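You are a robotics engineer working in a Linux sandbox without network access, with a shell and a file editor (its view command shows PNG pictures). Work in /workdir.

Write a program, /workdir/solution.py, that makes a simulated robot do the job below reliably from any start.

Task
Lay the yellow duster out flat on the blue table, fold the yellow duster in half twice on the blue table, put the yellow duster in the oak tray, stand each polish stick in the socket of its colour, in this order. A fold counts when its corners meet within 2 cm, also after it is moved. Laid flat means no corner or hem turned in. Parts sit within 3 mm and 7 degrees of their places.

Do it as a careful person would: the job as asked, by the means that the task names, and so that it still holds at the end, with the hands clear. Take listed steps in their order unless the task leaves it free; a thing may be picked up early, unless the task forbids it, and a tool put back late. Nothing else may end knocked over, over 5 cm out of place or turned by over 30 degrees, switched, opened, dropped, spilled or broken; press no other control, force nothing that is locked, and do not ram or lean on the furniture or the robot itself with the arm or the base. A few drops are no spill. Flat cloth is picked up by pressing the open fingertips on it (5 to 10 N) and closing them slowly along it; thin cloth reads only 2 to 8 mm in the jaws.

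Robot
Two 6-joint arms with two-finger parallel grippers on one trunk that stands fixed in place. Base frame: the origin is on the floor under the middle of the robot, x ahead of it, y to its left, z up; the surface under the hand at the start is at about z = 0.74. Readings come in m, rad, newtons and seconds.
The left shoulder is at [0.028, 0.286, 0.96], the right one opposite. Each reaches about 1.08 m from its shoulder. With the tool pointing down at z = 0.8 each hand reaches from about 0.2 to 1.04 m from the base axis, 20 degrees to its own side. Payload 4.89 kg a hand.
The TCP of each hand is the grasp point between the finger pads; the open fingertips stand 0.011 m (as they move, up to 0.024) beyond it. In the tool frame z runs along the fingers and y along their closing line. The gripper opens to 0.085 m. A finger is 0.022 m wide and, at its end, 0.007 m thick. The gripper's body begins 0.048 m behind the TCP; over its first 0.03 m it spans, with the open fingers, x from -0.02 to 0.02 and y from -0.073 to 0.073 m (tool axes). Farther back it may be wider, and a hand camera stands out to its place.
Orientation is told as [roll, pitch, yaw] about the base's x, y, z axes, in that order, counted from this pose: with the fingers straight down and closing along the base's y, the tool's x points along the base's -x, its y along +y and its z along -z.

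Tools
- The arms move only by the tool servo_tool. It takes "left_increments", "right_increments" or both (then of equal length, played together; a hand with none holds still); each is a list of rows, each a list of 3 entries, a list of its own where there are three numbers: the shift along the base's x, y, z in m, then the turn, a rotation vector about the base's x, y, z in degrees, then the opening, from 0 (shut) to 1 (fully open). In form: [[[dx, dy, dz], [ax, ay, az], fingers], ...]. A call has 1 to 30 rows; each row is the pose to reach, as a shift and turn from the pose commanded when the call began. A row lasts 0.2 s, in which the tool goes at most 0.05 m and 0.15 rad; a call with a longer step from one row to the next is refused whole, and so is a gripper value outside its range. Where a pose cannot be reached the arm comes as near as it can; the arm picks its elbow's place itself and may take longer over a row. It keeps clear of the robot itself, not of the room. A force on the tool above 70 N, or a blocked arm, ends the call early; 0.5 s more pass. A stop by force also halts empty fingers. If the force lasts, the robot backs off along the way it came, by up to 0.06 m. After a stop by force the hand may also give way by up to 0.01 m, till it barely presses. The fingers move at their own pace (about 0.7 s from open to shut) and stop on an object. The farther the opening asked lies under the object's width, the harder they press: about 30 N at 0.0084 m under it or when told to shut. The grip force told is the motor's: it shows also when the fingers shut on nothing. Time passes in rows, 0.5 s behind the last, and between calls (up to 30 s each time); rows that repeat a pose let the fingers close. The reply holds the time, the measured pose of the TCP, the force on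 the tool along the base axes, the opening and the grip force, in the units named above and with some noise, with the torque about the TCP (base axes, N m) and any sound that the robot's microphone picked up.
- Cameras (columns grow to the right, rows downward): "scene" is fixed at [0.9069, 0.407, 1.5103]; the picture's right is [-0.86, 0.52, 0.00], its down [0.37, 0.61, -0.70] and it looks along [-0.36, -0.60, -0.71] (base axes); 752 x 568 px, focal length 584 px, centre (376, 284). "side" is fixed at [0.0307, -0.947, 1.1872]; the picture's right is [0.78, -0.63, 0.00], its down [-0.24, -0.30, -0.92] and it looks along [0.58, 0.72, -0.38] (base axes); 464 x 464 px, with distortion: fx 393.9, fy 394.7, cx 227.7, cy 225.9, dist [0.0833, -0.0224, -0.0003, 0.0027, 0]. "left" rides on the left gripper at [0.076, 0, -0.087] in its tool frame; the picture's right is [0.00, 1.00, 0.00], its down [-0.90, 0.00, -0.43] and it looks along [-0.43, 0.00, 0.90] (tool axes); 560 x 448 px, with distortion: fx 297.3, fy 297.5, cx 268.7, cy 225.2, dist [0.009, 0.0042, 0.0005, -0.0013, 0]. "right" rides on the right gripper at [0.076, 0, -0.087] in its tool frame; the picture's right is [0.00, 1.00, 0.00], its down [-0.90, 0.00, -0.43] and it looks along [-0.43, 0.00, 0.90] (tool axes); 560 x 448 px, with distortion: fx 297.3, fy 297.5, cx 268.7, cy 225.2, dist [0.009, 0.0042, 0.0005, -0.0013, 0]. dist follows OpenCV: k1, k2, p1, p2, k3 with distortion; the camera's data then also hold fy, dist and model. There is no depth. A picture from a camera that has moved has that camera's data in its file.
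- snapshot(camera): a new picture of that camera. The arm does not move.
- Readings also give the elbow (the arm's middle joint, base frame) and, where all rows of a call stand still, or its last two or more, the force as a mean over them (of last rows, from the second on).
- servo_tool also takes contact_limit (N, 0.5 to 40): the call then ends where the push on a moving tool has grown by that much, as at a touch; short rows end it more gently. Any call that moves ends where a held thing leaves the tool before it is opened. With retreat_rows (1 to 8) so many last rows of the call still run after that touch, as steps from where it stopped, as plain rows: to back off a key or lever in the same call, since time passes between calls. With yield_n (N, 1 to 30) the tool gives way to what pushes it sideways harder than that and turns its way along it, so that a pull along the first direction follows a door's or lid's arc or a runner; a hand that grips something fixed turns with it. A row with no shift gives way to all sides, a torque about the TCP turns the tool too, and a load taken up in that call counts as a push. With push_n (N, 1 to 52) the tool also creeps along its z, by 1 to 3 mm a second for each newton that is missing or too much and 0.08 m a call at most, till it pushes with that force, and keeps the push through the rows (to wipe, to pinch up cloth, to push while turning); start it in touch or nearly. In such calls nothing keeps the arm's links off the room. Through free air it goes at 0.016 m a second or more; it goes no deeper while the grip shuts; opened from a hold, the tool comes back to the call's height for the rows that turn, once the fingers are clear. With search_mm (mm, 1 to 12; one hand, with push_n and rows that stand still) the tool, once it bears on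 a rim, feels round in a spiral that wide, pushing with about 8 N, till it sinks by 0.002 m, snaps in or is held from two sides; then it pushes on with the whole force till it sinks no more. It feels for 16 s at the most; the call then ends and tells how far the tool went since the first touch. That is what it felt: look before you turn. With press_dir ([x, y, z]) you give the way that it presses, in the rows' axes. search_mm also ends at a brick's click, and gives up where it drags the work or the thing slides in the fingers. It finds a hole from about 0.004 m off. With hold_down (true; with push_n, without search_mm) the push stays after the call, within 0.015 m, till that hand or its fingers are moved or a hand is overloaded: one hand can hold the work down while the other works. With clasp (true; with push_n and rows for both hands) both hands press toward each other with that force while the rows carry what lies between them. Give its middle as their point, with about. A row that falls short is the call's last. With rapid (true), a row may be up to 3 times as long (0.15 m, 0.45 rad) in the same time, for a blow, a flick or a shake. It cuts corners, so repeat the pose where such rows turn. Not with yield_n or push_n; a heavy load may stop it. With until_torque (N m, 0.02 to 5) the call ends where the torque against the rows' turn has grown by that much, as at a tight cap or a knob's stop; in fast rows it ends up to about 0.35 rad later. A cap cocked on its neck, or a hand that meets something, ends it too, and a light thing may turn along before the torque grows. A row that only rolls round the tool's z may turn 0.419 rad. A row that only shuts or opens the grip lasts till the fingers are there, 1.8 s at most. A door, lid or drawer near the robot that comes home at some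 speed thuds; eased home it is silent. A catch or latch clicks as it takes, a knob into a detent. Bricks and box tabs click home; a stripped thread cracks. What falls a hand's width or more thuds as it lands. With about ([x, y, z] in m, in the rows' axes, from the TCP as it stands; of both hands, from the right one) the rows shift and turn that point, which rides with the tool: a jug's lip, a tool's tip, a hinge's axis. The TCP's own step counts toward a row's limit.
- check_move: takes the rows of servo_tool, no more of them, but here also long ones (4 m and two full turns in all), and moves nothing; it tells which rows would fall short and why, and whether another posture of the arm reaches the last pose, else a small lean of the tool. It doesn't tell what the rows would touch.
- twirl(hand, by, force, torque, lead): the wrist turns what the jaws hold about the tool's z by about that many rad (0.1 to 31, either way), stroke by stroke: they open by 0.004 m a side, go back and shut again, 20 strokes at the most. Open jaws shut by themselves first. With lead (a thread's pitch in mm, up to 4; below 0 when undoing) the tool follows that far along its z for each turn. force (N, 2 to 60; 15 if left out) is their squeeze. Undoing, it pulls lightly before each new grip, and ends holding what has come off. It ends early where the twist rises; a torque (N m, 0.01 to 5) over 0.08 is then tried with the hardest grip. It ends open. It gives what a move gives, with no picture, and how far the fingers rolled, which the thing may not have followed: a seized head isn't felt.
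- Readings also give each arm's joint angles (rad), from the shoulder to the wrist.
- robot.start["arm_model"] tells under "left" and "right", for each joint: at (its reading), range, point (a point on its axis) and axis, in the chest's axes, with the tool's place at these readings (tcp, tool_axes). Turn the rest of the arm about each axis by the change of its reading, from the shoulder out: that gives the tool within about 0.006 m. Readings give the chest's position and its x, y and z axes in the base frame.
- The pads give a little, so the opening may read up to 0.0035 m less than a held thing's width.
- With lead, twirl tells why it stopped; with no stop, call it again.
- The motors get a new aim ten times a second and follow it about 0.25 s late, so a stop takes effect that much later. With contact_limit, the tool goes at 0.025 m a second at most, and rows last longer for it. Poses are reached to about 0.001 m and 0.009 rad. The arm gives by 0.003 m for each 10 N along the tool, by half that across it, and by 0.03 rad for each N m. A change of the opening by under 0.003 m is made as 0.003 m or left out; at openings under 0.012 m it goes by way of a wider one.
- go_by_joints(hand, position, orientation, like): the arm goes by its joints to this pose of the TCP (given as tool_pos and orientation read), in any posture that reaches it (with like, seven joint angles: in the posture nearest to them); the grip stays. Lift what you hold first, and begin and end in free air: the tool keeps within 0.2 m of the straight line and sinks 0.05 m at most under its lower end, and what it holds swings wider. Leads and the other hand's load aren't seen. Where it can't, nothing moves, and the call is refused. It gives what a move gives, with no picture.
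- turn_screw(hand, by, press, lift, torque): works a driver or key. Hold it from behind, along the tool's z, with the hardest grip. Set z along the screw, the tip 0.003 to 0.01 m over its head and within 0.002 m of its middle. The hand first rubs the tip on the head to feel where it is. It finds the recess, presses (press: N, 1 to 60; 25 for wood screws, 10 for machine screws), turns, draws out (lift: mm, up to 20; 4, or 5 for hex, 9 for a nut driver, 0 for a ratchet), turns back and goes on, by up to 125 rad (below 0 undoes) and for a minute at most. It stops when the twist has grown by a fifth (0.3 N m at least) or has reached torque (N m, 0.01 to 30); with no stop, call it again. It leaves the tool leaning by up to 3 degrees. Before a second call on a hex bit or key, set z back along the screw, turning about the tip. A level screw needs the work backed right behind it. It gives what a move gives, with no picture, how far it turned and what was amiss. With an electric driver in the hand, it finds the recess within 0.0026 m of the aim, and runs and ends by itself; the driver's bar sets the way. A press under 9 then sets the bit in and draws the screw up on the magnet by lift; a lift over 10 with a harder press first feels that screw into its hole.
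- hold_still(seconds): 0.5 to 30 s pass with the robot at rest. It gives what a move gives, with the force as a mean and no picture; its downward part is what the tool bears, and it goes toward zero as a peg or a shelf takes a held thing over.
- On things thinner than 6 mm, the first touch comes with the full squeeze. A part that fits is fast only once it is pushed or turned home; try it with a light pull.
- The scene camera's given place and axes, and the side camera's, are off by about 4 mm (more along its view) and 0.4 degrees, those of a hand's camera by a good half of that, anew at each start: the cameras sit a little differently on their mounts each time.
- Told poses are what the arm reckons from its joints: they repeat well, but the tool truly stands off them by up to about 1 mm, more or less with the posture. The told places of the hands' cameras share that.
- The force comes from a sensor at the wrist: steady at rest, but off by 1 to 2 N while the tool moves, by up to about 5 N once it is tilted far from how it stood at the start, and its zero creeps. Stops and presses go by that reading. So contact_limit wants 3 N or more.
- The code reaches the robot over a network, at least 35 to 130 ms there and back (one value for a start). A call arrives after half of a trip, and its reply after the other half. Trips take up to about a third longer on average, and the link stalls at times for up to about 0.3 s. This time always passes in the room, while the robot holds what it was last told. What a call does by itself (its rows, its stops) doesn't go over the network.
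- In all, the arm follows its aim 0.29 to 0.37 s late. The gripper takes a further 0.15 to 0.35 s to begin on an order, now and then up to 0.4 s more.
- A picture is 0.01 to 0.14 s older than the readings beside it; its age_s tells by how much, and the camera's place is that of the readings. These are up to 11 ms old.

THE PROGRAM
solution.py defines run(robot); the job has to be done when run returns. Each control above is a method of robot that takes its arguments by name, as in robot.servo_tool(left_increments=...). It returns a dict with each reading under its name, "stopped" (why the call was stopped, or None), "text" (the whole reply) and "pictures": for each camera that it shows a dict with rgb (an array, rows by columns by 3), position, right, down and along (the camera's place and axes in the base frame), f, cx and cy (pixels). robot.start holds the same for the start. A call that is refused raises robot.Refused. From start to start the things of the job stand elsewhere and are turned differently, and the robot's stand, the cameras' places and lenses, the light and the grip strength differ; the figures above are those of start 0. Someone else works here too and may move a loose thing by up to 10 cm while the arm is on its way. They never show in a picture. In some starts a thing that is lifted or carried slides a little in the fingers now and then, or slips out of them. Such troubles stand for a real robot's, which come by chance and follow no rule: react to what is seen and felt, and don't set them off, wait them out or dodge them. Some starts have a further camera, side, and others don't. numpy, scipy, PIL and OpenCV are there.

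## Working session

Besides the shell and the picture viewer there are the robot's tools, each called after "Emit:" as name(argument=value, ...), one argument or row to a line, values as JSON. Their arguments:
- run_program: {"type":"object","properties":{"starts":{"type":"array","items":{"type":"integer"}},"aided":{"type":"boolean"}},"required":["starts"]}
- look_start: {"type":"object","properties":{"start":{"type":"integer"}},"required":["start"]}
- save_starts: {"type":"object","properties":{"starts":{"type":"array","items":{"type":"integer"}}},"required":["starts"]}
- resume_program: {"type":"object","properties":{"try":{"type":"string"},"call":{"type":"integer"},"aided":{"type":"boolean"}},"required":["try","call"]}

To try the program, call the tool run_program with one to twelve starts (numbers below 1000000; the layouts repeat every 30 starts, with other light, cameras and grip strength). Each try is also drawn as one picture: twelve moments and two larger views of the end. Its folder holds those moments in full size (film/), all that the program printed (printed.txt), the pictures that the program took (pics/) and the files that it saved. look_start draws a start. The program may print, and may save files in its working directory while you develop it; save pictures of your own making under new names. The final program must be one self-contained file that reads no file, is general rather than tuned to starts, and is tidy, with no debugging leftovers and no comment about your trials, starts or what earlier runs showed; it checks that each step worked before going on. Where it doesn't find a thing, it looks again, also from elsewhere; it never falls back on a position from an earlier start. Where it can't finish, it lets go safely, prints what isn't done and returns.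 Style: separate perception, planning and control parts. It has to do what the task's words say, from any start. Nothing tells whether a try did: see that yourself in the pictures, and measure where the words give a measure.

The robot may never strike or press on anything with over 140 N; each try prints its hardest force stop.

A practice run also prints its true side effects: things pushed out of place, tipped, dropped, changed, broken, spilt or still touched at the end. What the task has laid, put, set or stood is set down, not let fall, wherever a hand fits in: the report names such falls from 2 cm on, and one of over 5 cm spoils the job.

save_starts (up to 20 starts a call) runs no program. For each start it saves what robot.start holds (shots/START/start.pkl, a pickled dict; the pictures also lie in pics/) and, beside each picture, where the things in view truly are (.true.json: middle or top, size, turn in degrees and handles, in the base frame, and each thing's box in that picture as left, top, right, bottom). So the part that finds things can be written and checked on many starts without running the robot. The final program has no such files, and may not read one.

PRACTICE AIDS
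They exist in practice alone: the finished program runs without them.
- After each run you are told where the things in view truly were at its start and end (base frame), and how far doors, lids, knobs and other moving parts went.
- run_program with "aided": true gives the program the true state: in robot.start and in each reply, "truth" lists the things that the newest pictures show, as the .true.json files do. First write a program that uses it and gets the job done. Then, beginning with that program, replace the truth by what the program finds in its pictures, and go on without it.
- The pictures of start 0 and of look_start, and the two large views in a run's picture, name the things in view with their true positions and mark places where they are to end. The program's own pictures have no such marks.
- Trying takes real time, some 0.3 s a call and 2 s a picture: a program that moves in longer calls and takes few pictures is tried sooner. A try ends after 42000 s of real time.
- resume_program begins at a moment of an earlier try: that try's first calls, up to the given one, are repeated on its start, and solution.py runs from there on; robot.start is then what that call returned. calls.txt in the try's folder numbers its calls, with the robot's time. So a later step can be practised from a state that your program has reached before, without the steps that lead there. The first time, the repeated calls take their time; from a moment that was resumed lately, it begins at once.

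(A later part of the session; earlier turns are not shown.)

```bash
cd /workdir && sed -n 1,330p src/c_plan.py
```

```text
# ---------------------------------------------------------------------------------------------
# Planning
# ---------------------------------------------------------------------------------------------

class Pose(namedtuple("Pose", "point yaw lean opening")):
    """Where the shut fingertips are, the hand's turn about the vertical, its lean as a level rotation vector,
    and the opening of the jaws."""

    @property
    def axes(self):
        return Rotation.from_rotvec(flat(self.lean)).as_matrix() @ turn(UP, self.yaw) @ TOOL_DOWN

    @property
    def tcp(self):
        return self.point - SHUT_TIPS * self.axes[:, 2]

    @property
    def closing(self):
        return across(toward(self.yaw))

    def moved(self, shift=(0.0, 0.0), rise=0.0):
        return self._replace(point=self.point + flat(shift) + rise * UP)

    def at(self, place, height):
        return self._replace(point=above(place, height))

    def open(self, opening):
        return self._replace(opening=opening)

    def blend(self, other, share):
        return Pose(*(a + (b - a) * share for a, b in zip(self[:3], other[:3])), other.opening)


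NO_LEAN, WORKING_LEAN = np.zeros(2), 0.6
Hold = namedtuple("Hold", "place closing still")        # still points to the finger that is to stay where it is


def pose_with_axes(point, axes, opening, yaw_near):
    lean = unit(np.cross(-UP, axes[:, 2])) * np.arccos(np.clip(-axes[2, 2], -1, 1))
    yaw = heading(-(Rotation.from_rotvec(-lean).as_matrix() @ axes)[:, 0])
    return Pose(point, yaw_near + wrap(yaw - yaw_near), lean[:2], opening)


def tip_retreat(opening):
    """How far the fingertips stand behind their shut place; they swing on links of 57 mm."""
    return 0.05715 - np.sqrt(0.05715 ** 2 - (opening / 2 - 0.0055) ** 2)


def shoulder_pan(hand, pose):
    wrist = pose.tcp - TOOL_LENGTH * pose.axes[:, 2] - SHOULDER[hand]
    return heading(wrist) + SIDE[hand] * np.arcsin(WRIST_OFFSET / max(norm(wrist[:2]), WRIST_OFFSET))


def wrist_joints(hand, pose):
    """The arm's three wrist joints, from the forearm's end to the tool."""
    sideways = flat(across(toward(shoulder_pan(hand, pose))))
    third = pose.tcp - TOOL_LENGTH * pose.axes[:, 2]
    second = third - WRIST_LINK * unit(np.cross(pose.axes[:, 2], sideways))
    return second + WRIST_OFFSET * SIDE[hand] * sideways, second, third


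def reach_to_spare(hand, pose):
    """By how much the arm reaches a pose, with its wrist in range and off the table; negative if it does not."""
    pan, wrist = shoulder_pan(hand, pose), wrist_joints(hand, pose)[0]
    span = norm(wrist - SHOULDER[hand])
    return min(UPPER_ARM + FOREARM - 0.02 - span, span - 0.16, wrist[2] - TABLE_Z - 0.13,
               0.95 - abs(pose.axes[:2, 2] @ across(toward(pan))), WRIST_RANGE - abs(pose.yaw - pan))


def arm_body(hand, pose):
    """Centres and radii of balls that cover the arm, the gripper and its camera."""
    first, second, third = wrist_joints(hand, pose)
    line, inward, link = first - SHOULDER[hand], second - first, unit(third - second)
    ahead = min((UPPER_ARM ** 2 - FOREARM ** 2 + line @ line) / (2 * norm(line)), UPPER_ARM)
    elbow = (SHOULDER[hand] + unit(line) * ahead
             + unit(UP - unit(line) * unit(line)[2]) * np.sqrt(UPPER_ARM ** 2 - ahead ** 2))
    jaws, tool = pose.axes[:, 1] * (0.03 + 0.3 * pose.opening), pose.axes[:, 2]
    knuckles, camera = pose.tcp - 0.055 * tool, pose.tcp + pose.axes @ CAMERA_PLACE
    limbs = [(SHOULDER[hand] + inward, elbow + inward, 0.06), (elbow + inward, elbow, 0.06), (elbow, first, 0.048),
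             (first - 0.2 * inward, second, 0.045), (second - 0.02 * link, third, 0.045),
             (third - 0.02 * tool, knuckles - 0.04 * tool, 0.045), (knuckles - jaws, knuckles + jaws, 0.025),
             (knuckles, camera, 0.03)]
    return np.vstack([np.linspace(a, b, 10) for a, b, _ in limbs]), np.repeat([radius for *_, radius in limbs], 10)


def arm_gap(poses):
    """The least distance between the two arms in these poses."""
    (left, left_radii), (right, right_radii) = (arm_body(hand, poses[hand]) for hand in HANDS)
    return (norm(left[:, None] - right) - left_radii[:, None] - right_radii).min()


def can_follow(ways):
    """Whether the arms reach all waypoints and keep clear of each other along the ways."""
    if any(reach_to_spare(hand, pose) < 0 for hand, way in ways.items() for pose in way):
        return False
    steps = range(len(ways["left"]) - 1) if len(ways) == 2 else ()
    return all(arm_gap({hand: way[k].blend(way[k + 1], share) for hand, way in ways.items()}) > 0.022
               for k in steps for share in (0, 0.5, 1))


def can_work(ways):
    """Whether the arms can follow ways on the table, where the hands must not lean far."""
    return can_follow(ways) and all(norm(pose.lean) < WORKING_LEAN + 0.02 for way in ways.values() for pose in way)


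def leaning(hand, pose, most=0.9, axis=None):
    """The pose leaned toward the shoulder, or away, as little as the arm needs, about a given axis if so; or None."""
    axis = across(unit(SHOULDER[hand][:2] - pose.point[:2])) if axis is None else axis
    for angle in sorted(np.arange(-most, most + 1e-6, 0.03), key=abs):
        if reach_to_spare(hand, leaned := pose._replace(lean=pose.lean + axis * angle)) > 0:
            return leaned
    return None


def reaching(hand, pose):
    return leaning(hand, pose) or pose


def nearer_hand(place):
    return min(HANDS, key=lambda hand: norm(place - SHOULDER[hand][:2]))


def rest_pose(hand):
    return Pose(np.array([0.42, 0.55 * SIDE[hand], TABLE_Z + 0.32]), 0.0, NO_LEAN, FULL_OPENING)


def look_pose(hand, place, distance, yaw):
    """The pose from which the hand camera sees a place from this far, as steeply as the arm allows, and its slant."""
    outward = across(unit(SHOULDER[hand][:2] - place))
    for slant in np.arange(0, 1.0, 0.04):
        pose = Pose(np.zeros(3), yaw, across(toward(yaw)) * -np.arcsin(CLEAR_SIGHT[0]) + outward * slant, FULL_OPENING)
        camera = above(place, 0) - distance * pose.axes @ CLEAR_SIGHT
        pose = pose._replace(point=camera - pose.axes @ (CAMERA_PLACE - SHUT_TIPS * UP))
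        if reach_to_spare(hand, pose) > 0:
            break
    return pose, slant


def best_look_pose(hand, place, distance, yaw_now):
    options = [look_pose(hand, place, distance, yaw) for yaw in (0, -np.pi / 2, np.pi / 2)]
    return min(options, key=lambda option: option[1] + 0.06 * abs(option[0].yaw - yaw_now))[0]


def half_turn(hand, place, along=None):
    """Two yaws, half a turn apart and within the wrist's range; square to a direction if one is given."""
    first = shoulder_pan(hand, Pose(above(place, 0), 0, NO_LEAN, 0)) - np.pi / 2
    if along is not None:
        first += wrap(heading(along) - first, np.pi / 2)
    return first, first + np.pi


def survey_places(table):
    middle, size = table.mean(0), np.ptp(table, axis=0)
    return [middle + size * share for share in ((-0.2, 0.25), (0.2, 0.25), (0.2, -0.25), (-0.2, -0.25))]


# The duster

PINCH_OPENING, DEEP_OPENING, CREASE_OPENING, DRAG_OPENING = 0.046, 0.056, 0.036, 0.03
PINCH_PUSH, DEEP_PUSH, CREASE_PUSH = 7, 10, 5       # take the top layer, both layers of the strip, the second crease
HANG_HEIGHT, OVERHANG = 0.4, 0.06


class Lane(namedtuple("Lane", "near middle reach")):
    """The strip, from the table's near edge on, in which the duster is laid out and folded.

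    reach tells how far into it both hands get.
    """

    LENGTH, HALF_WIDTH, SPAN = 0.45, 0.23, 0.26

    def at(self, run, offset=0.0):
        return np.array([self.near + run, self.middle + offset])

    @property
    def home(self):
        """Where the duster is turned and folded."""
        return self.at(max(self.reach / 2, 0.185))

    @property
    def facing(self):
        """The heading at which both hands best take a hem; in a short lane the far arm gets the nearer end."""
        return -0.6 * np.sign(self.middle) * (self.reach < self.LENGTH - 0.06)

    def border(self, margin=0.0, beyond=0.0):
        length = self.LENGTH + beyond
        return box(self.at(length / 2), AHEAD, length + 2 * margin, 2 * (self.HALF_WIDTH + margin))

    def for_span(self, span):
        """The lane shifted so that hands which are closer together need not reach farther."""
        slack = max(self.SPAN - span, 0) / 2 * (self.reach < self.LENGTH)
        return self._replace(middle=self.middle - np.clip(self.middle, -slack, slack))


def plan_lane(table, tray, stand):
    """The lane most nearly ahead of the robot that is free of the tray and the stand."""
    (near, right), (_, left) = table.min(0), table.max(0)
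    taken = np.vstack([tray.border(), stand.border()])[:, 1]
    middles = [y for y in np.arange(right + Lane.HALF_WIDTH, left - Lane.HALF_WIDTH, 0.01)
               if not taken.min() - Lane.HALF_WIDTH < y < taken.max() + Lane.HALF_WIDTH]
    if not middles:
        raise Trouble("there is no room to lay the duster out")
    lane = Lane(near, min(middles, key=lambda y: abs(y - np.clip(0, right + 0.42, left - 0.42))), Lane.LENGTH)
    while lane.reach > 0.25 and not can_work(track_ways([(lane.at(lane.reach), 0)] * 2, Lane.SPAN, 0, cameras_out(0))):
        lane = lane._replace(reach=lane.reach - 0.01)
    return lane


def splay(offset):
    """The lean that keeps a hand's wrist off its partner's; offset leads from their middle to the hand."""
    return across(unit(offset)) * 4 * max(0, 0.1 - norm(offset))


def press_poses(holds, opening, yaws):
    """Poses with both open fingertips on the table at each hold, or None; they may only lean about the closing line."""
    middle, poses = np.mean([hold.place for hold in holds.values()], 0), {}
    for hand, hold in holds.items():
        yaw = yaws[hand] + wrap(heading(hold.closing) - np.pi / 2 - yaws[hand], np.pi)
        lean = hold.closing * (splay(hold.place - middle) @ hold.closing)
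        poses[hand] = leaning(hand, Pose(above(hold.place, 0), yaw, lean, opening), WORKING_LEAN, hold.closing)
    feasible = None not in poses.values() and can_follow({hand: [pose] * 2 for hand, pose in poses.items()})
    return poses if feasible else None


def carry_pose(hand, middle, offset, height, yaw, lean=NO_LEAN):
    return reaching(hand, Pose(above(middle + offset, height), yaw, lean + splay(offset), 0))


def cameras_out(facing):
    """The yaws of two hands side by side that close along the heading which they face."""
    return {hand: facing - SIDE[hand] * np.pi / 2 for hand in HANDS}


def facing_of(left, right):
    """The heading that two hands at these places face."""
    return wrap(heading(left - right) - np.pi / 2)


def hold_at_tip(outline, tip, closing, partner=None):
    """The hold nearest to a tip with both fingertips on the cloth, closing as nearly as wanted; or None.

    The finger toward a partner hold stays where it is, since the cloth between the two cannot give.
    """
    spots = Grid(tip.place, 0.05, 0.002).places.reshape(-1, 2)
    options = []
    for swing in np.radians(np.arange(-180, 180, 22.5)):
        line = toward(heading(closing) + swing)
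        pads = [line * reach + across(line) * edge for reach in (0, PINCH_OPENING + FINGER_THICKNESS) for edge in (-0.009, 0.009)]
        good = spots[np.min([outline.depth(spots + pad) for pad in pads], 0) > 0.005]
        if len(good):
            spot = good[np.argmin(norm(good - tip.place))]
            still = line * (partner is not None and line @ unit(partner - spot) > 0.3)
            hold = Hold(spot + line * (PINCH_OPENING + FINGER_THICKNESS) / 2, line, still)
            options.append((norm(spot - tip.place) + 0.02 * abs(wrap(swing, np.pi)), hold))
    return min(options, key=lambda option: option[0])[1] if options else None


def pair_merit(outline, a, b):
    """How much two tips look like the ends of one of the duster's hems."""
    span = norm(a.place - b.place)
    straight = np.exp(-(outline.bow(a.index, b.index) / 0.027) ** 2)
    hem = straight * min(span / CLOTH_SIDE, 1) / (1 + 0.3 * outline.roughness(a.place, b.place, 0.04) ** 2)
    return (a.merit * b.merit * (0.6 + 0.6 * hem) + 0.15 * (a.merit + b.merit) + 0.3 * span
            + hem * (0.15 + 1.2 * max(a.merit, b.merit) ** 2) - 8 * max(0, span - CLOTH_SIDE - 0.02))


def is_near(place, places, reach):
    return any(norm(place - other) < reach for other in places)


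def hem_pairs(outline, held, missed, turn_cost):
    """Pairs of tips for the right and the left hand, the most promising first.

    The two places that were held last count for less, and so does any place where a pinch missed.
    """
    pairs = [(a, b) for a, b in permutations(outline.tips, 2)
             if len(outline.stretch(a.index, b.index)) <= len(outline.points) / 2]
    for tip, sense in product(outline.tips, (1, -1)):
        if tip.merit > 0.35:
            pairs.append((tip, outline.hem_end(tip, sense))[::sense])

    def rank(pair):
        return (turn_cost * (abs(facing_of(pair[1].place, pair[0].place)) > 1.4) - pair_merit(outline, *pair)
                + 0.5 * all(is_near(tip.place, held, 0.09) for tip in pair)
                + 0.3 * sum(is_near(tip.place, missed, 0.05) for tip in pair))

    return sorted((pair for pair in pairs if norm(pair[0].place - pair[1].place) > 0.13), key=rank)[:12]


def clear_of(place, obstacles, margin):
    return all(depth_in(border, place) < -margin for border in obstacles)


def swing_ways(start, place, height, facing, yaws):
    """Ways that lift the cloth and bring it over a place; two hands turn about their middle to face a heading."""
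    places = {hand: pose.point[:2] for hand, pose in start.items()}
    middle = np.mean(list(places.values()), 0)
    angle = facing - facing_of(**places) if len(start) == 2 else 0
    return {hand: [carry_pose(hand, middle + (place - middle) * share, turned(places[hand] - middle, angle * share),
                              min(height, 0.3 + share), pose.yaw + (yaws[hand] - pose.yaw) * share)
                   for share in (0, 1 / 3, 2 / 3, 1)] for hand, pose in start.items()}


def track_ways(track, span, facing, yaws, trail=0.0):
    """Ways along a track of places and heights for one hand, or for two that are a span apart.

    trail leans the hands so that their fingers point back along the cloth.
    """
    leftward = across(toward(facing))
    return {hand: [carry_pose(hand, place, leftward * SIDE[hand] * span / 2, height, yaw, leftward * trail)
                   for place, height in track] for hand, yaw in yaws.items()}


Lift = namedtuple("Lift", "holds poses")


def pair_lift(outline, right, left, lane):
    """The lift by two tips, or None if the arms cannot do it.

    The fingers close across the hem and the same face stays up: turning it over would leave the hem folded in.
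    """
    closing = across(unit(left.place - right.place))
    holds = {"left": hold_at_tip(outline, left, closing, right.place),
             "right": hold_at_tip(outline, right, closing, left.place)}
    if None in holds.values() or abs(facing := facing_of(holds["left"].place, holds["right"].place)) > 1.75:
        return None
    poses = press_poses(holds, PINCH_OPENING, cameras_out(facing))
    if poses is None:
        return None
```

```bash
cd /workdir && sed -n 330,623p src/c_plan.py
```

```text
        return None
    shut = {hand: pose.moved(holds[hand].still * PINCH_OPENING / 2).open(0) for hand, pose in poses.items()}
    ways = swing_ways(shut, lane.at(0.05), HANG_HEIGHT, 0, cameras_out(0))
    return Lift(holds, poses) if can_follow({hand: [poses[hand], shut[hand], *ways[hand]] for hand in HANDS}) else None


def one_hand_lifts(outline, missed):
    """The ways of lifting the duster by one tip, the most promising first, and at last by its middle."""
    tips = sorted(outline.tips, key=lambda tip: is_near(tip.place, missed, 0.05) - tip.merit)
    holds = [hold_at_tip(outline, tip, side) for tip in tips for side in tip.sides]
    for hold in filter(None, holds + [Hold(outline.place, closing, np.zeros(2)) for closing in (LEFTWARD, AHEAD)]):
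        hand = nearer_hand(hold.place)
        if poses := press_poses({hand: hold}, PINCH_OPENING, {hand: 0}):
            yield Lift({hand: hold}, poses)


def side_toward(along, wanted):
    """Of the four sides of a square with this axis, the one that faces most nearly the wanted way."""
    return max((turned(along, k * np.pi / 2) for k in range(4)), key=wanted.dot)


def laying_track(start, direction, profile):
    """Places and heights along which hanging cloth is lowered and drawn out; profile lists (run, height)."""
    return [(start + direction * run, height) for run, height in profile]


def track_over_edge(lane):
    """Down in front of the table, then low across it: its edge strips out corners and hems that are turned in."""
    return laying_track(lane.at(0), AHEAD, [(-OVERHANG, HANG_HEIGHT), (-OVERHANG, 0.05), (0, 0.03),
                                            (lane.reach, 0.03), (lane.reach, 0.005)])


def track_aslant(lane, hand):
    """Down at 45 degrees and across the lane, so that the duster's two ends lie one to each hand."""
    start, end = lane.at(0.06, -0.14 * SIDE[hand]), lane.at(lane.reach - 0.03, 0.18 * SIDE[hand])
    return laying_track(start, end - start, [(0, HANG_HEIGHT), (0.8, 0.05), (1, 0.03), (1, 0.005)])


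def drag_ways(spots, centre, shift, angle):
    """Ways for hands that press on spots of the duster, shift it and turn it about a centre; None if they cannot."""
    middle = np.mean(list(spots.values()), 0)
    facing = facing_of(**spots) if len(spots) == 2 else 0
    ways = {hand: [carry_pose(hand, centre + shift * share + turned(middle - centre, angle * share),
                              turned(spot - middle, angle * share), 0, facing + angle * share).open(DRAG_OPENING)
                   for share in np.linspace(0, 1, 2 + int(abs(angle) / 0.3))] for hand, spot in spots.items()}
    return ways if can_work(ways) else None


def plan_slide(outline, shift):
    """Ways that press on the duster as near its two leading corners as they can, so that it is drawn; or None."""
    direction = unit(shift)
    inner = outline.points + unit(outline.place - outline.points) * 0.05
    right, left = sorted((inner[np.argmax(inner @ (direction + side * across(direction)))] for side in (1, -1)),
                         key=LEFTWARD.dot)
    middle = (left + right) / 2
    for back in np.arange(0, 0.13, 0.03):
        spots = {"left": left - back * direction, "right": right - back * direction}
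        if all(outline.depth(spot) > 0.01 for spot in spots.values()) and (ways := drag_ways(spots, middle, shift, 0)):
            return ways
    spot = inner[np.argmin(norm(inner - middle))]
    return drag_ways({nearer_hand(spot): spot}, spot, shift, 0)


def plan_turn(outline, angle, goal, has_room):
    """Ways for two pressing hands that bring the duster to a goal and turn it by as much of an angle as they can."""
    options = []
    for facing in np.linspace(-1.2, 1.2, 13):
        line = outline.place + np.outer(np.arange(0.16, -0.16, -0.005), across(toward(facing)))
        line = [spot for spot in line[outline.depth(line) > 0.027] if has_room(spot)]
        if line and (span := norm(line[0] - line[-1])) > 0.13:
            for part in {np.clip(angle, -limit - facing, limit - facing) for limit in (1.2, 0.7, 0.2)}:
                if part * np.sign(angle) >= min(abs(angle), 0.7):
                    options.append((max(abs(angle - part), 0.5) - 3 * span, {"left": line[0], "right": line[-1]}, part))
    ways = (drag_ways(spots, outline.place, goal - outline.place, part)
            for _, spots, part in sorted(options, key=lambda option: option[0]))
    return next(filter(None, ways), None)


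def smoothing_strokes(outline):
    """A hand and its way for each corner: out along the diagonal, just over the cloth, which lays a curl down."""
    strokes = []
    for corner in outline.frame():
        hand, outward = nearer_hand(corner), unit(corner - outline.place)
        yaw = wrap(heading(outward) + np.pi / 2, np.pi)
        way = [reaching(hand, Pose(above(corner + outward * run, 0.005), yaw, NO_LEAN, 0.014)) for run in (-0.055, 0.012)]
        strokes.append((hand, [pose.moved(rise=0.018 * np.sin(norm(pose.lean))) for pose in way]))
    return sorted(strokes, key=lambda stroke: stroke[0])


FOLD_HEIGHT, FOLD_SLANT = 0.155, 0.8
FOLD_TRAIL = 0.6                                    # layers that bend together slide on each other; this bends them less
FOLD_PROFILE = [(-0.126, FOLD_HEIGHT), (-0.106, 0.105), (0.004, 0.03), (0.074, 0.015)]
EDGE_PROFILE = [(0.05, 0.2), (-0.075, 0.2), (-0.075, 0.04), (0, 0.02), (0.205, 0.009)]
TRAY_PROFILE = [(-0.21, 0.27), (-0.14, 0.23), (-0.14, FOLD_HEIGHT), (-0.1, 0.14), (-0.04, 0.12), (0.0, 0.085),
                (0.04, 0.04), (0.066, 0.02), (0.066, 0.014)]
CLAMP_GAP, CLAMP_HEIGHT, TENT_HEIGHT = 0.065, 0.012, 0.03
SCOOP_TRAIL, SCOOP_OPENING, SCOOP_DEPTH, TRAY_TRAIL = 0.8, 0.03, 0.014, 0.3


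def next_crease(outline):
    """The middle of the next crease and its direction: across a strip, or as nearly leftward as a square allows."""
    frame = outline.frame()
    middles = (frame + np.roll(frame, -1, 0)) / 2
    lines = middles - np.roll(middles, 2, 0)
    return frame.mean(0), unit(max((line for line in lines if norm(line) < 1.3 * norm(lines).min()), key=LEFTWARD.dot))


def first_fold_holds(outline):
    middle, line = next_crease(outline)
    return {hand: Hold(outline.edge_point(middle, line * SIDE[hand]) - line * SIDE[hand] * 0.016, across(line), np.zeros(2))
            for hand in HANDS}


def first_fold_facing(lane):
    """The strip is laid aslant if it can be, so that the hands are side by side at the second crease."""
    for facing in (FOLD_SLANT, 0.0):
        track = laying_track(lane.home, toward(facing), FOLD_PROFILE)
        if can_work(track_ways(track, Lane.SPAN, facing, cameras_out(facing))):
            break
    return facing


class Clamp(namedtuple("Clamp", "offset roll yaw")):
    """A hold on a crease: this far to the left of its middle, leaning along it to the left by roll, and turned by yaw.

    The roll stays the same while the crease is carried, or the pads would twist the layers.
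    """

    def pose(self, place, height, facing, trail=0.0):
        ahead = toward(facing)
        axes = turn(flat(across(ahead)), trail) @ turn(flat(-ahead), self.roll) @ turn(UP, facing + self.yaw) @ TOOL_DOWN
        return pose_with_axes(above(place + across(ahead) * self.offset, height), axes, 0, facing + self.yaw)

    def swing(self, start, end):
        """The way between two sets of place, height and facing, all at the height of the end."""
        return [self.pose(start[0] + (end[0] - start[0]) * share, end[1], start[2] + (end[2] - start[2]) * share)
                for share in (0, 1 / 3, 2 / 3, 1)]

    def scoop_pose(self, place, facing, opening):
        """The pose, leaning out over a crease, in which the lower fingertip is at a place and just off the table."""
        pose = self.pose(place, 0.001 + FINGER_THICKNESS * np.sin(SCOOP_TRAIL), facing, SCOOP_TRAIL)
        upward = pose.axes[:, 1] * np.sign(pose.axes[2, 1])
        point = pose.point + tip_retreat(opening) * pose.axes[:, 2] + upward * max(opening, 0.01) / 2
        return pose._replace(point=point, opening=opening).moved(rise=FINGER_WIDTH / 2 * abs(pose.axes[2, 0]))


SecondFold = namedtuple("SecondFold", "poses ways place")


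def plan_second_fold(outline, lane):
    """Poses at the strip's middle, ways that lay it over the table's edge, and where it will lie; or None.

    The left hand is at the first crease, where a pinch takes both layers. The edge presses the halves together.
    """
    middle, line = next_crease(outline)
    facing, offset = heading(-across(line)), norm(outline.edge_point(middle, line) - middle) - 0.021
    for roll, shift in product((0.3, 0.4, 0.5, 0.6), (-0.1, -0.05, 0.0)) if abs(facing) < 1.2 else ():
        clamps = {"left": Clamp(offset, 0.15, -np.pi / 2), "right": Clamp(offset - CLAMP_GAP, -roll, np.pi / 2)}
        track = laying_track(lane.at(0, shift), AHEAD, EDGE_PROFILE)
        poses = {hand: clamp.pose(middle, 0, facing).open(DEEP_OPENING) for hand, clamp in clamps.items()}
        ways = {hand: [clamp.pose(middle, TENT_HEIGHT + 0.01, facing), *clamp.swing((middle, 0, facing), (*track[0], 0)),
                       *(clamp.pose(*step, 0) for step in track[1:])] for hand, clamp in clamps.items()}
        if can_follow({hand: [poses[hand], *ways[hand]] for hand in HANDS}):
            return SecondFold(poses, ways, track[-1][0] - AHEAD * CLOTH_SIDE / 5)
    return None


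class Scoop(namedtuple("Scoop", "hand clamp approach closing lifted inward")):
    """How a hand gets one finger under the raised second crease, shuts the other square onto it and lifts it.

    A fingertip that moved along the top layer would drag it off the others.
    """

    def way_into(self, tray):
        """The way on which the hanging duster is drawn into the tray over a rim."""
        direction = side_toward(tray.along, self.inward)
        return [self.clamp.pose(place, height, heading(direction), TRAY_TRAIL * (height < FOLD_HEIGHT))
                for place, height in laying_track(tray.place, direction, TRAY_PROFILE)]


def plan_scoop(outline, tray):
    """The scoop with the least roll that an arm can do, its camera clear of the table; or None."""
    outward = side_toward(outline.along, AHEAD)
    place, facing = outline.edge_point(outline.place, outward) - outward * SCOOP_DEPTH, heading(outward)
    rolls, sideways = sorted(np.arange(-0.7, 0.71, 0.1), key=abs), LEFTWARD * (tray.place - place)
    for roll, hand, inward, side in product(rolls, HANDS[::-1], (sideways, AHEAD), (1, -1)):
        clamp = Clamp(0, roll, side * np.pi / 2)
        closing = [clamp.scoop_pose(place, facing, opening) for opening in (SCOOP_OPENING, 0.025, 0.02, 0.015, 0)]
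        scoop = Scoop(hand, clamp, closing[0].moved(outward * 0.028), closing,
                      clamp.pose(place - outward * 0.06, 0.2, facing), inward)
        if roll * side > -0.25 and can_follow({hand: [scoop.approach, scoop.lifted, *scoop.way_into(tray)]}):
            return scoop
    return None


def crease_corner_hold(outline):
    """The hold across the second crease at the duster's centre, where its layers cannot slide on each other."""
    outward = side_toward(outline.along, AHEAD)
    corner = outline.edge_point(outline.place + outward * 0.04, across(outward)) - across(outward) * 0.018
    return Hold(outline.edge_point(corner, outward) - outward * 0.004, outward, -outward)


# The sticks

GRIP_HEIGHT, STICK_OPENING = 0.033, 0.046


def stick_pose(place, yaw, tilt, height=GRIP_HEIGHT, opening=STICK_OPENING):
    """The pose whose pads meet an upright stick; tilt leans the hand about its closing line."""
    pose = Pose(np.zeros(3), yaw, across(toward(yaw)) * tilt, opening)
    return pose._replace(point=above(place, height + 0.011) + 0.011 * pose.axes[:, 2])


def room_for_fingers(pose, things):
    """The least gap between the open fingers and the points of other things."""
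    if not len(things):
        return 1.0
    reach = pose.closing * (pose.opening / 2 + 0.008)
    return gap_to_segment(things, pose.point[:2] - reach, pose.point[:2] + reach).min() - 0.013


def plan_stick_grasp(hand, place, things, yaw_wanted, most_tilt=0.7):
    """The yaw and tilt with which a hand takes an upright stick with room for its fingers, and their cost; or None."""
    options = []
    for yaw in np.radians(np.arange(-120, 121, 15)):
        tilt = next((t for t in -np.arange(0, most_tilt + 1e-6, 0.05)
                     if reach_to_spare(hand, stick_pose(place, yaw, t).moved(rise=0.08)) > 0), None)
        if tilt is not None:
            cramped = max(0, 0.015 - room_for_fingers(stick_pose(place, yaw, tilt), things))
            options.append((100 * cramped + abs(tilt) + 0.05 * abs(yaw - yaw_wanted), yaw, tilt))
    return min(options, default=None)


def plan_set_down(hand, places, yaw, tilt, things):
    """The first of the places where a stick held at this tilt can be stood, with the pose for it; or None."""
    for place in places:
        for swing in np.radians((0, 20, -20, 45, -45, 70, -70, 90, -90)):
            pose = stick_pose(place, yaw + swing, tilt)
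            body = [place + toward(pose.yaw) * np.sin(tilt) * back for back in (0, 0.2)]
            roomy = not len(things) or abs(tilt) < 0.5 or gap_to_segment(things, *body).min() > 0.06
            if roomy and min(reach_to_spare(hand, pose), reach_to_spare(hand, pose.moved(rise=0.08))) > 0:
                return place, pose
    return None


def free_places(table, things, keep_out):
    """Places on the table where a stick can stand and be taken again."""
    low, high = table.min(0) + 0.045, table.max(0) - (0.1, 0.045)
    places = map(np.array, product(*(np.arange(a, b, 0.02) for a, b in zip(low, high))))
    return [place for place in places
            if clear_of(place, keep_out, 0) and (not len(things) or norm(things - place).min() > 0.06)]


def reaches_upright(hand, place):
    return reach_to_spare(hand, stick_pose(place, 0, 0).moved(rise=0.09)) > 0


def passes(start, end, things):
    return len(things) > 0 and gap_to_segment(things, start, end).min() < 0.05


def carrying_height(start, end, things, sticks):
    """How far a stick is raised on its way: no more than it takes to clear what is near."""
    return 0.09 if passes(start, end, sticks) else 0.046 if passes(start, end, things) else 0.006


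def socket_look_pose(hand, socket, yaw):
    """The pose, with a held stick clear of the others, in which the hand camera is right over a socket."""
    return reaching(hand, stick_pose(socket + toward(yaw) * CAMERA_PLACE[0], yaw, 0).moved(rise=0.085))


def way_to_socket(pose, socket, yaw, things):
    """Just off the table toward the socket for as far as nothing is near, and then up."""
    start = pose.point[:2]
    shares = [share for share in np.linspace(0, 1, 30)
              if not passes(start, start + (socket - start) * share, things)]
    last = pose.moved((socket - start) * max(shares, default=0))._replace(yaw=yaw if shares else pose.yaw)
    return [pose.moved(rise=0.006), last.moved(rise=0.006), last.moved(rise=0.085)]


def plan_righting(stick, things):
    """Hand, grasp pose and tilt after a quarter turn for a lying stick, the roomiest first.

    The hand leans by 30 degrees toward the end that will be on top, and by 60 degrees the other way once it stands.
    """
    options = []
    for hand, end, whole_turns in product(HANDS, (1, -1), (0, 1, -1)):
        top = stick.axis * end
        yaw = heading(-top) + 2 * np.pi * whole_turns
        pose = stick_pose(stick.place + top * 0.012, yaw, -np.pi / 6, height=0.006)
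        if min(reach_to_spare(hand, pose), reach_to_spare(hand, pose.moved(rise=0.1))) > 0:
            options.append((min(room_for_fingers(pose, things), 0.02) - 0.002 * abs(yaw), hand, pose))
    return [(hand, pose, np.pi / 3) for _, hand, pose in sorted(options, key=lambda option: -option[0])]
```

```bash
cd /workdir && sed -n 215,285p src/e_job.py
```

```text
            self.scene.sticks[colour] = Stick(place, None, 1.0)
        return True

    def inserting_hand(self, colour):
        socket = self.scene.stand.sockets[colour]
        return max(HANDS, key=lambda hand: reach_to_spare(hand, stick_pose(socket, 0, 0).moved(rise=0.09)))

    def clear_away(self, lane):
        """Moves every stick out of the lane and away from the duster."""
        def clearance(place):
            return min(-depth_in(lane.border(0.05), place), -depth_in(self.scene.cloth.points, place) - 0.09)

        moved = False
        for _ in range(2 * len(COLOURS)):
            in_the_way = [colour for colour, stick in self.scene.sticks.items() if clearance(stick.place) < 0]
            if not in_the_way:
                return moved
            colour = max(in_the_way, key=lambda c: self.scene.sticks[c].place[1])
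            hand, moved = self.inserting_hand(colour), True
            self.bring(colour, lambda place: clearance(place) >= 0, [lane.border(0.075, beyond=0.06)],
                       lambda place: 0.3 * (not reaches_upright(hand, place)) + 5 * max(0, 0.025 - clearance(place)))
        raise Trouble("the sticks could not be moved out of the duster's way")

    def insert(self, colour):
        """Stands a stick in its socket, again and again until it is seen there."""
        scene = self.scene
        for _ in range(6):
            hand = self.inserting_hand(colour)
            if scene.locate_socket(colour, hand).filled:
                return
            stick = self.bring(colour, lambda place: reaches_upright(hand, place), [],
                               lambda place: 5 * max(0, 0.03 - reach_to_spare(hand, stick_pose(place, 0, 0).moved(rise=0.09))),
                               hand)
            yaw = -SIDE[hand] * np.pi / 2 + wrap(heading(scene.stand.along) + SIDE[hand] * np.pi / 2, np.pi)
            things = scene.things_but(colour)
            grasp = plan_stick_grasp(hand, stick.place, things, yaw, most_tilt=0)
            if grasp and self.grasp(hand, pose := stick_pose(stick.place, grasp[1], 0)):
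                way = way_to_socket(pose, scene.stand.sockets[colour], yaw, things)
                if self.carry(hand, way):
                    self.push_home(hand, colour, yaw)
        raise Trouble(f"the {colour} stick is not in its socket")

    def push_home(self, hand, colour, yaw):
        """Looks at the socket past the held stick, lowers the stick and feels for the hole if it meets the rim."""
        arms, scene = self.arms, self.scene
        for _ in range(3):
            if not self.carry(hand, [socket_look_pose(hand, scene.stand.sockets[colour], yaw)]):
                return
            if seen := find_socket(arms.view(hand), colour, scene.table):
                log("seen", colour, (seen.place - scene.stand.sockets[colour]) * 1000, seen.fit)  #dbg
                scene.stand = scene.stand.moved_to(colour, seen.place)
            seated = stick_pose(scene.stand.sockets[colour], yaw, 0, opening=0).moved(rise=SOCKET_FLOOR)
            if not self.carry(hand, [seated.moved(rise=0.077), seated.moved(rise=0.03)]):
                return
            arms.move({hand: [seated.moved(rise=-0.006)]}, contact_limit=4)
            log("touch", (arms.pose(hand).point - seated.point) * 1000, arms.state[hand + "_ft_force"])  #dbg
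            if arms.pose(hand).point[2] > seated.point[2] + 0.004:
                arms.play({hand: [arms.pose(hand)] * 10}, push_n=10, search_mm=5)
                log("search", (arms.pose(hand).point - seated.point) * 1000)  #dbg
            if arms.pose(hand).point[2] < seated.point[2] + 0.012:
                break
            self.carry(hand, [seated.moved(rise=0.077)])
        else:
            arms.move({hand: [seated.moved(rise=-0.006)]}, contact_limit=4)
        scene.stand = scene.stand.moved_to(colour, arms.pose(hand).point[:2])
        scene.sticks[colour] = Stick(scene.stand.sockets[colour], None, 1.0)
        arms.let_go([hand], 0.038)

    def insert_all(self):
        scene = self.scene
        for hand, colour in {self.inserting_hand(colour): colour for colour in COLOURS}.items():
```

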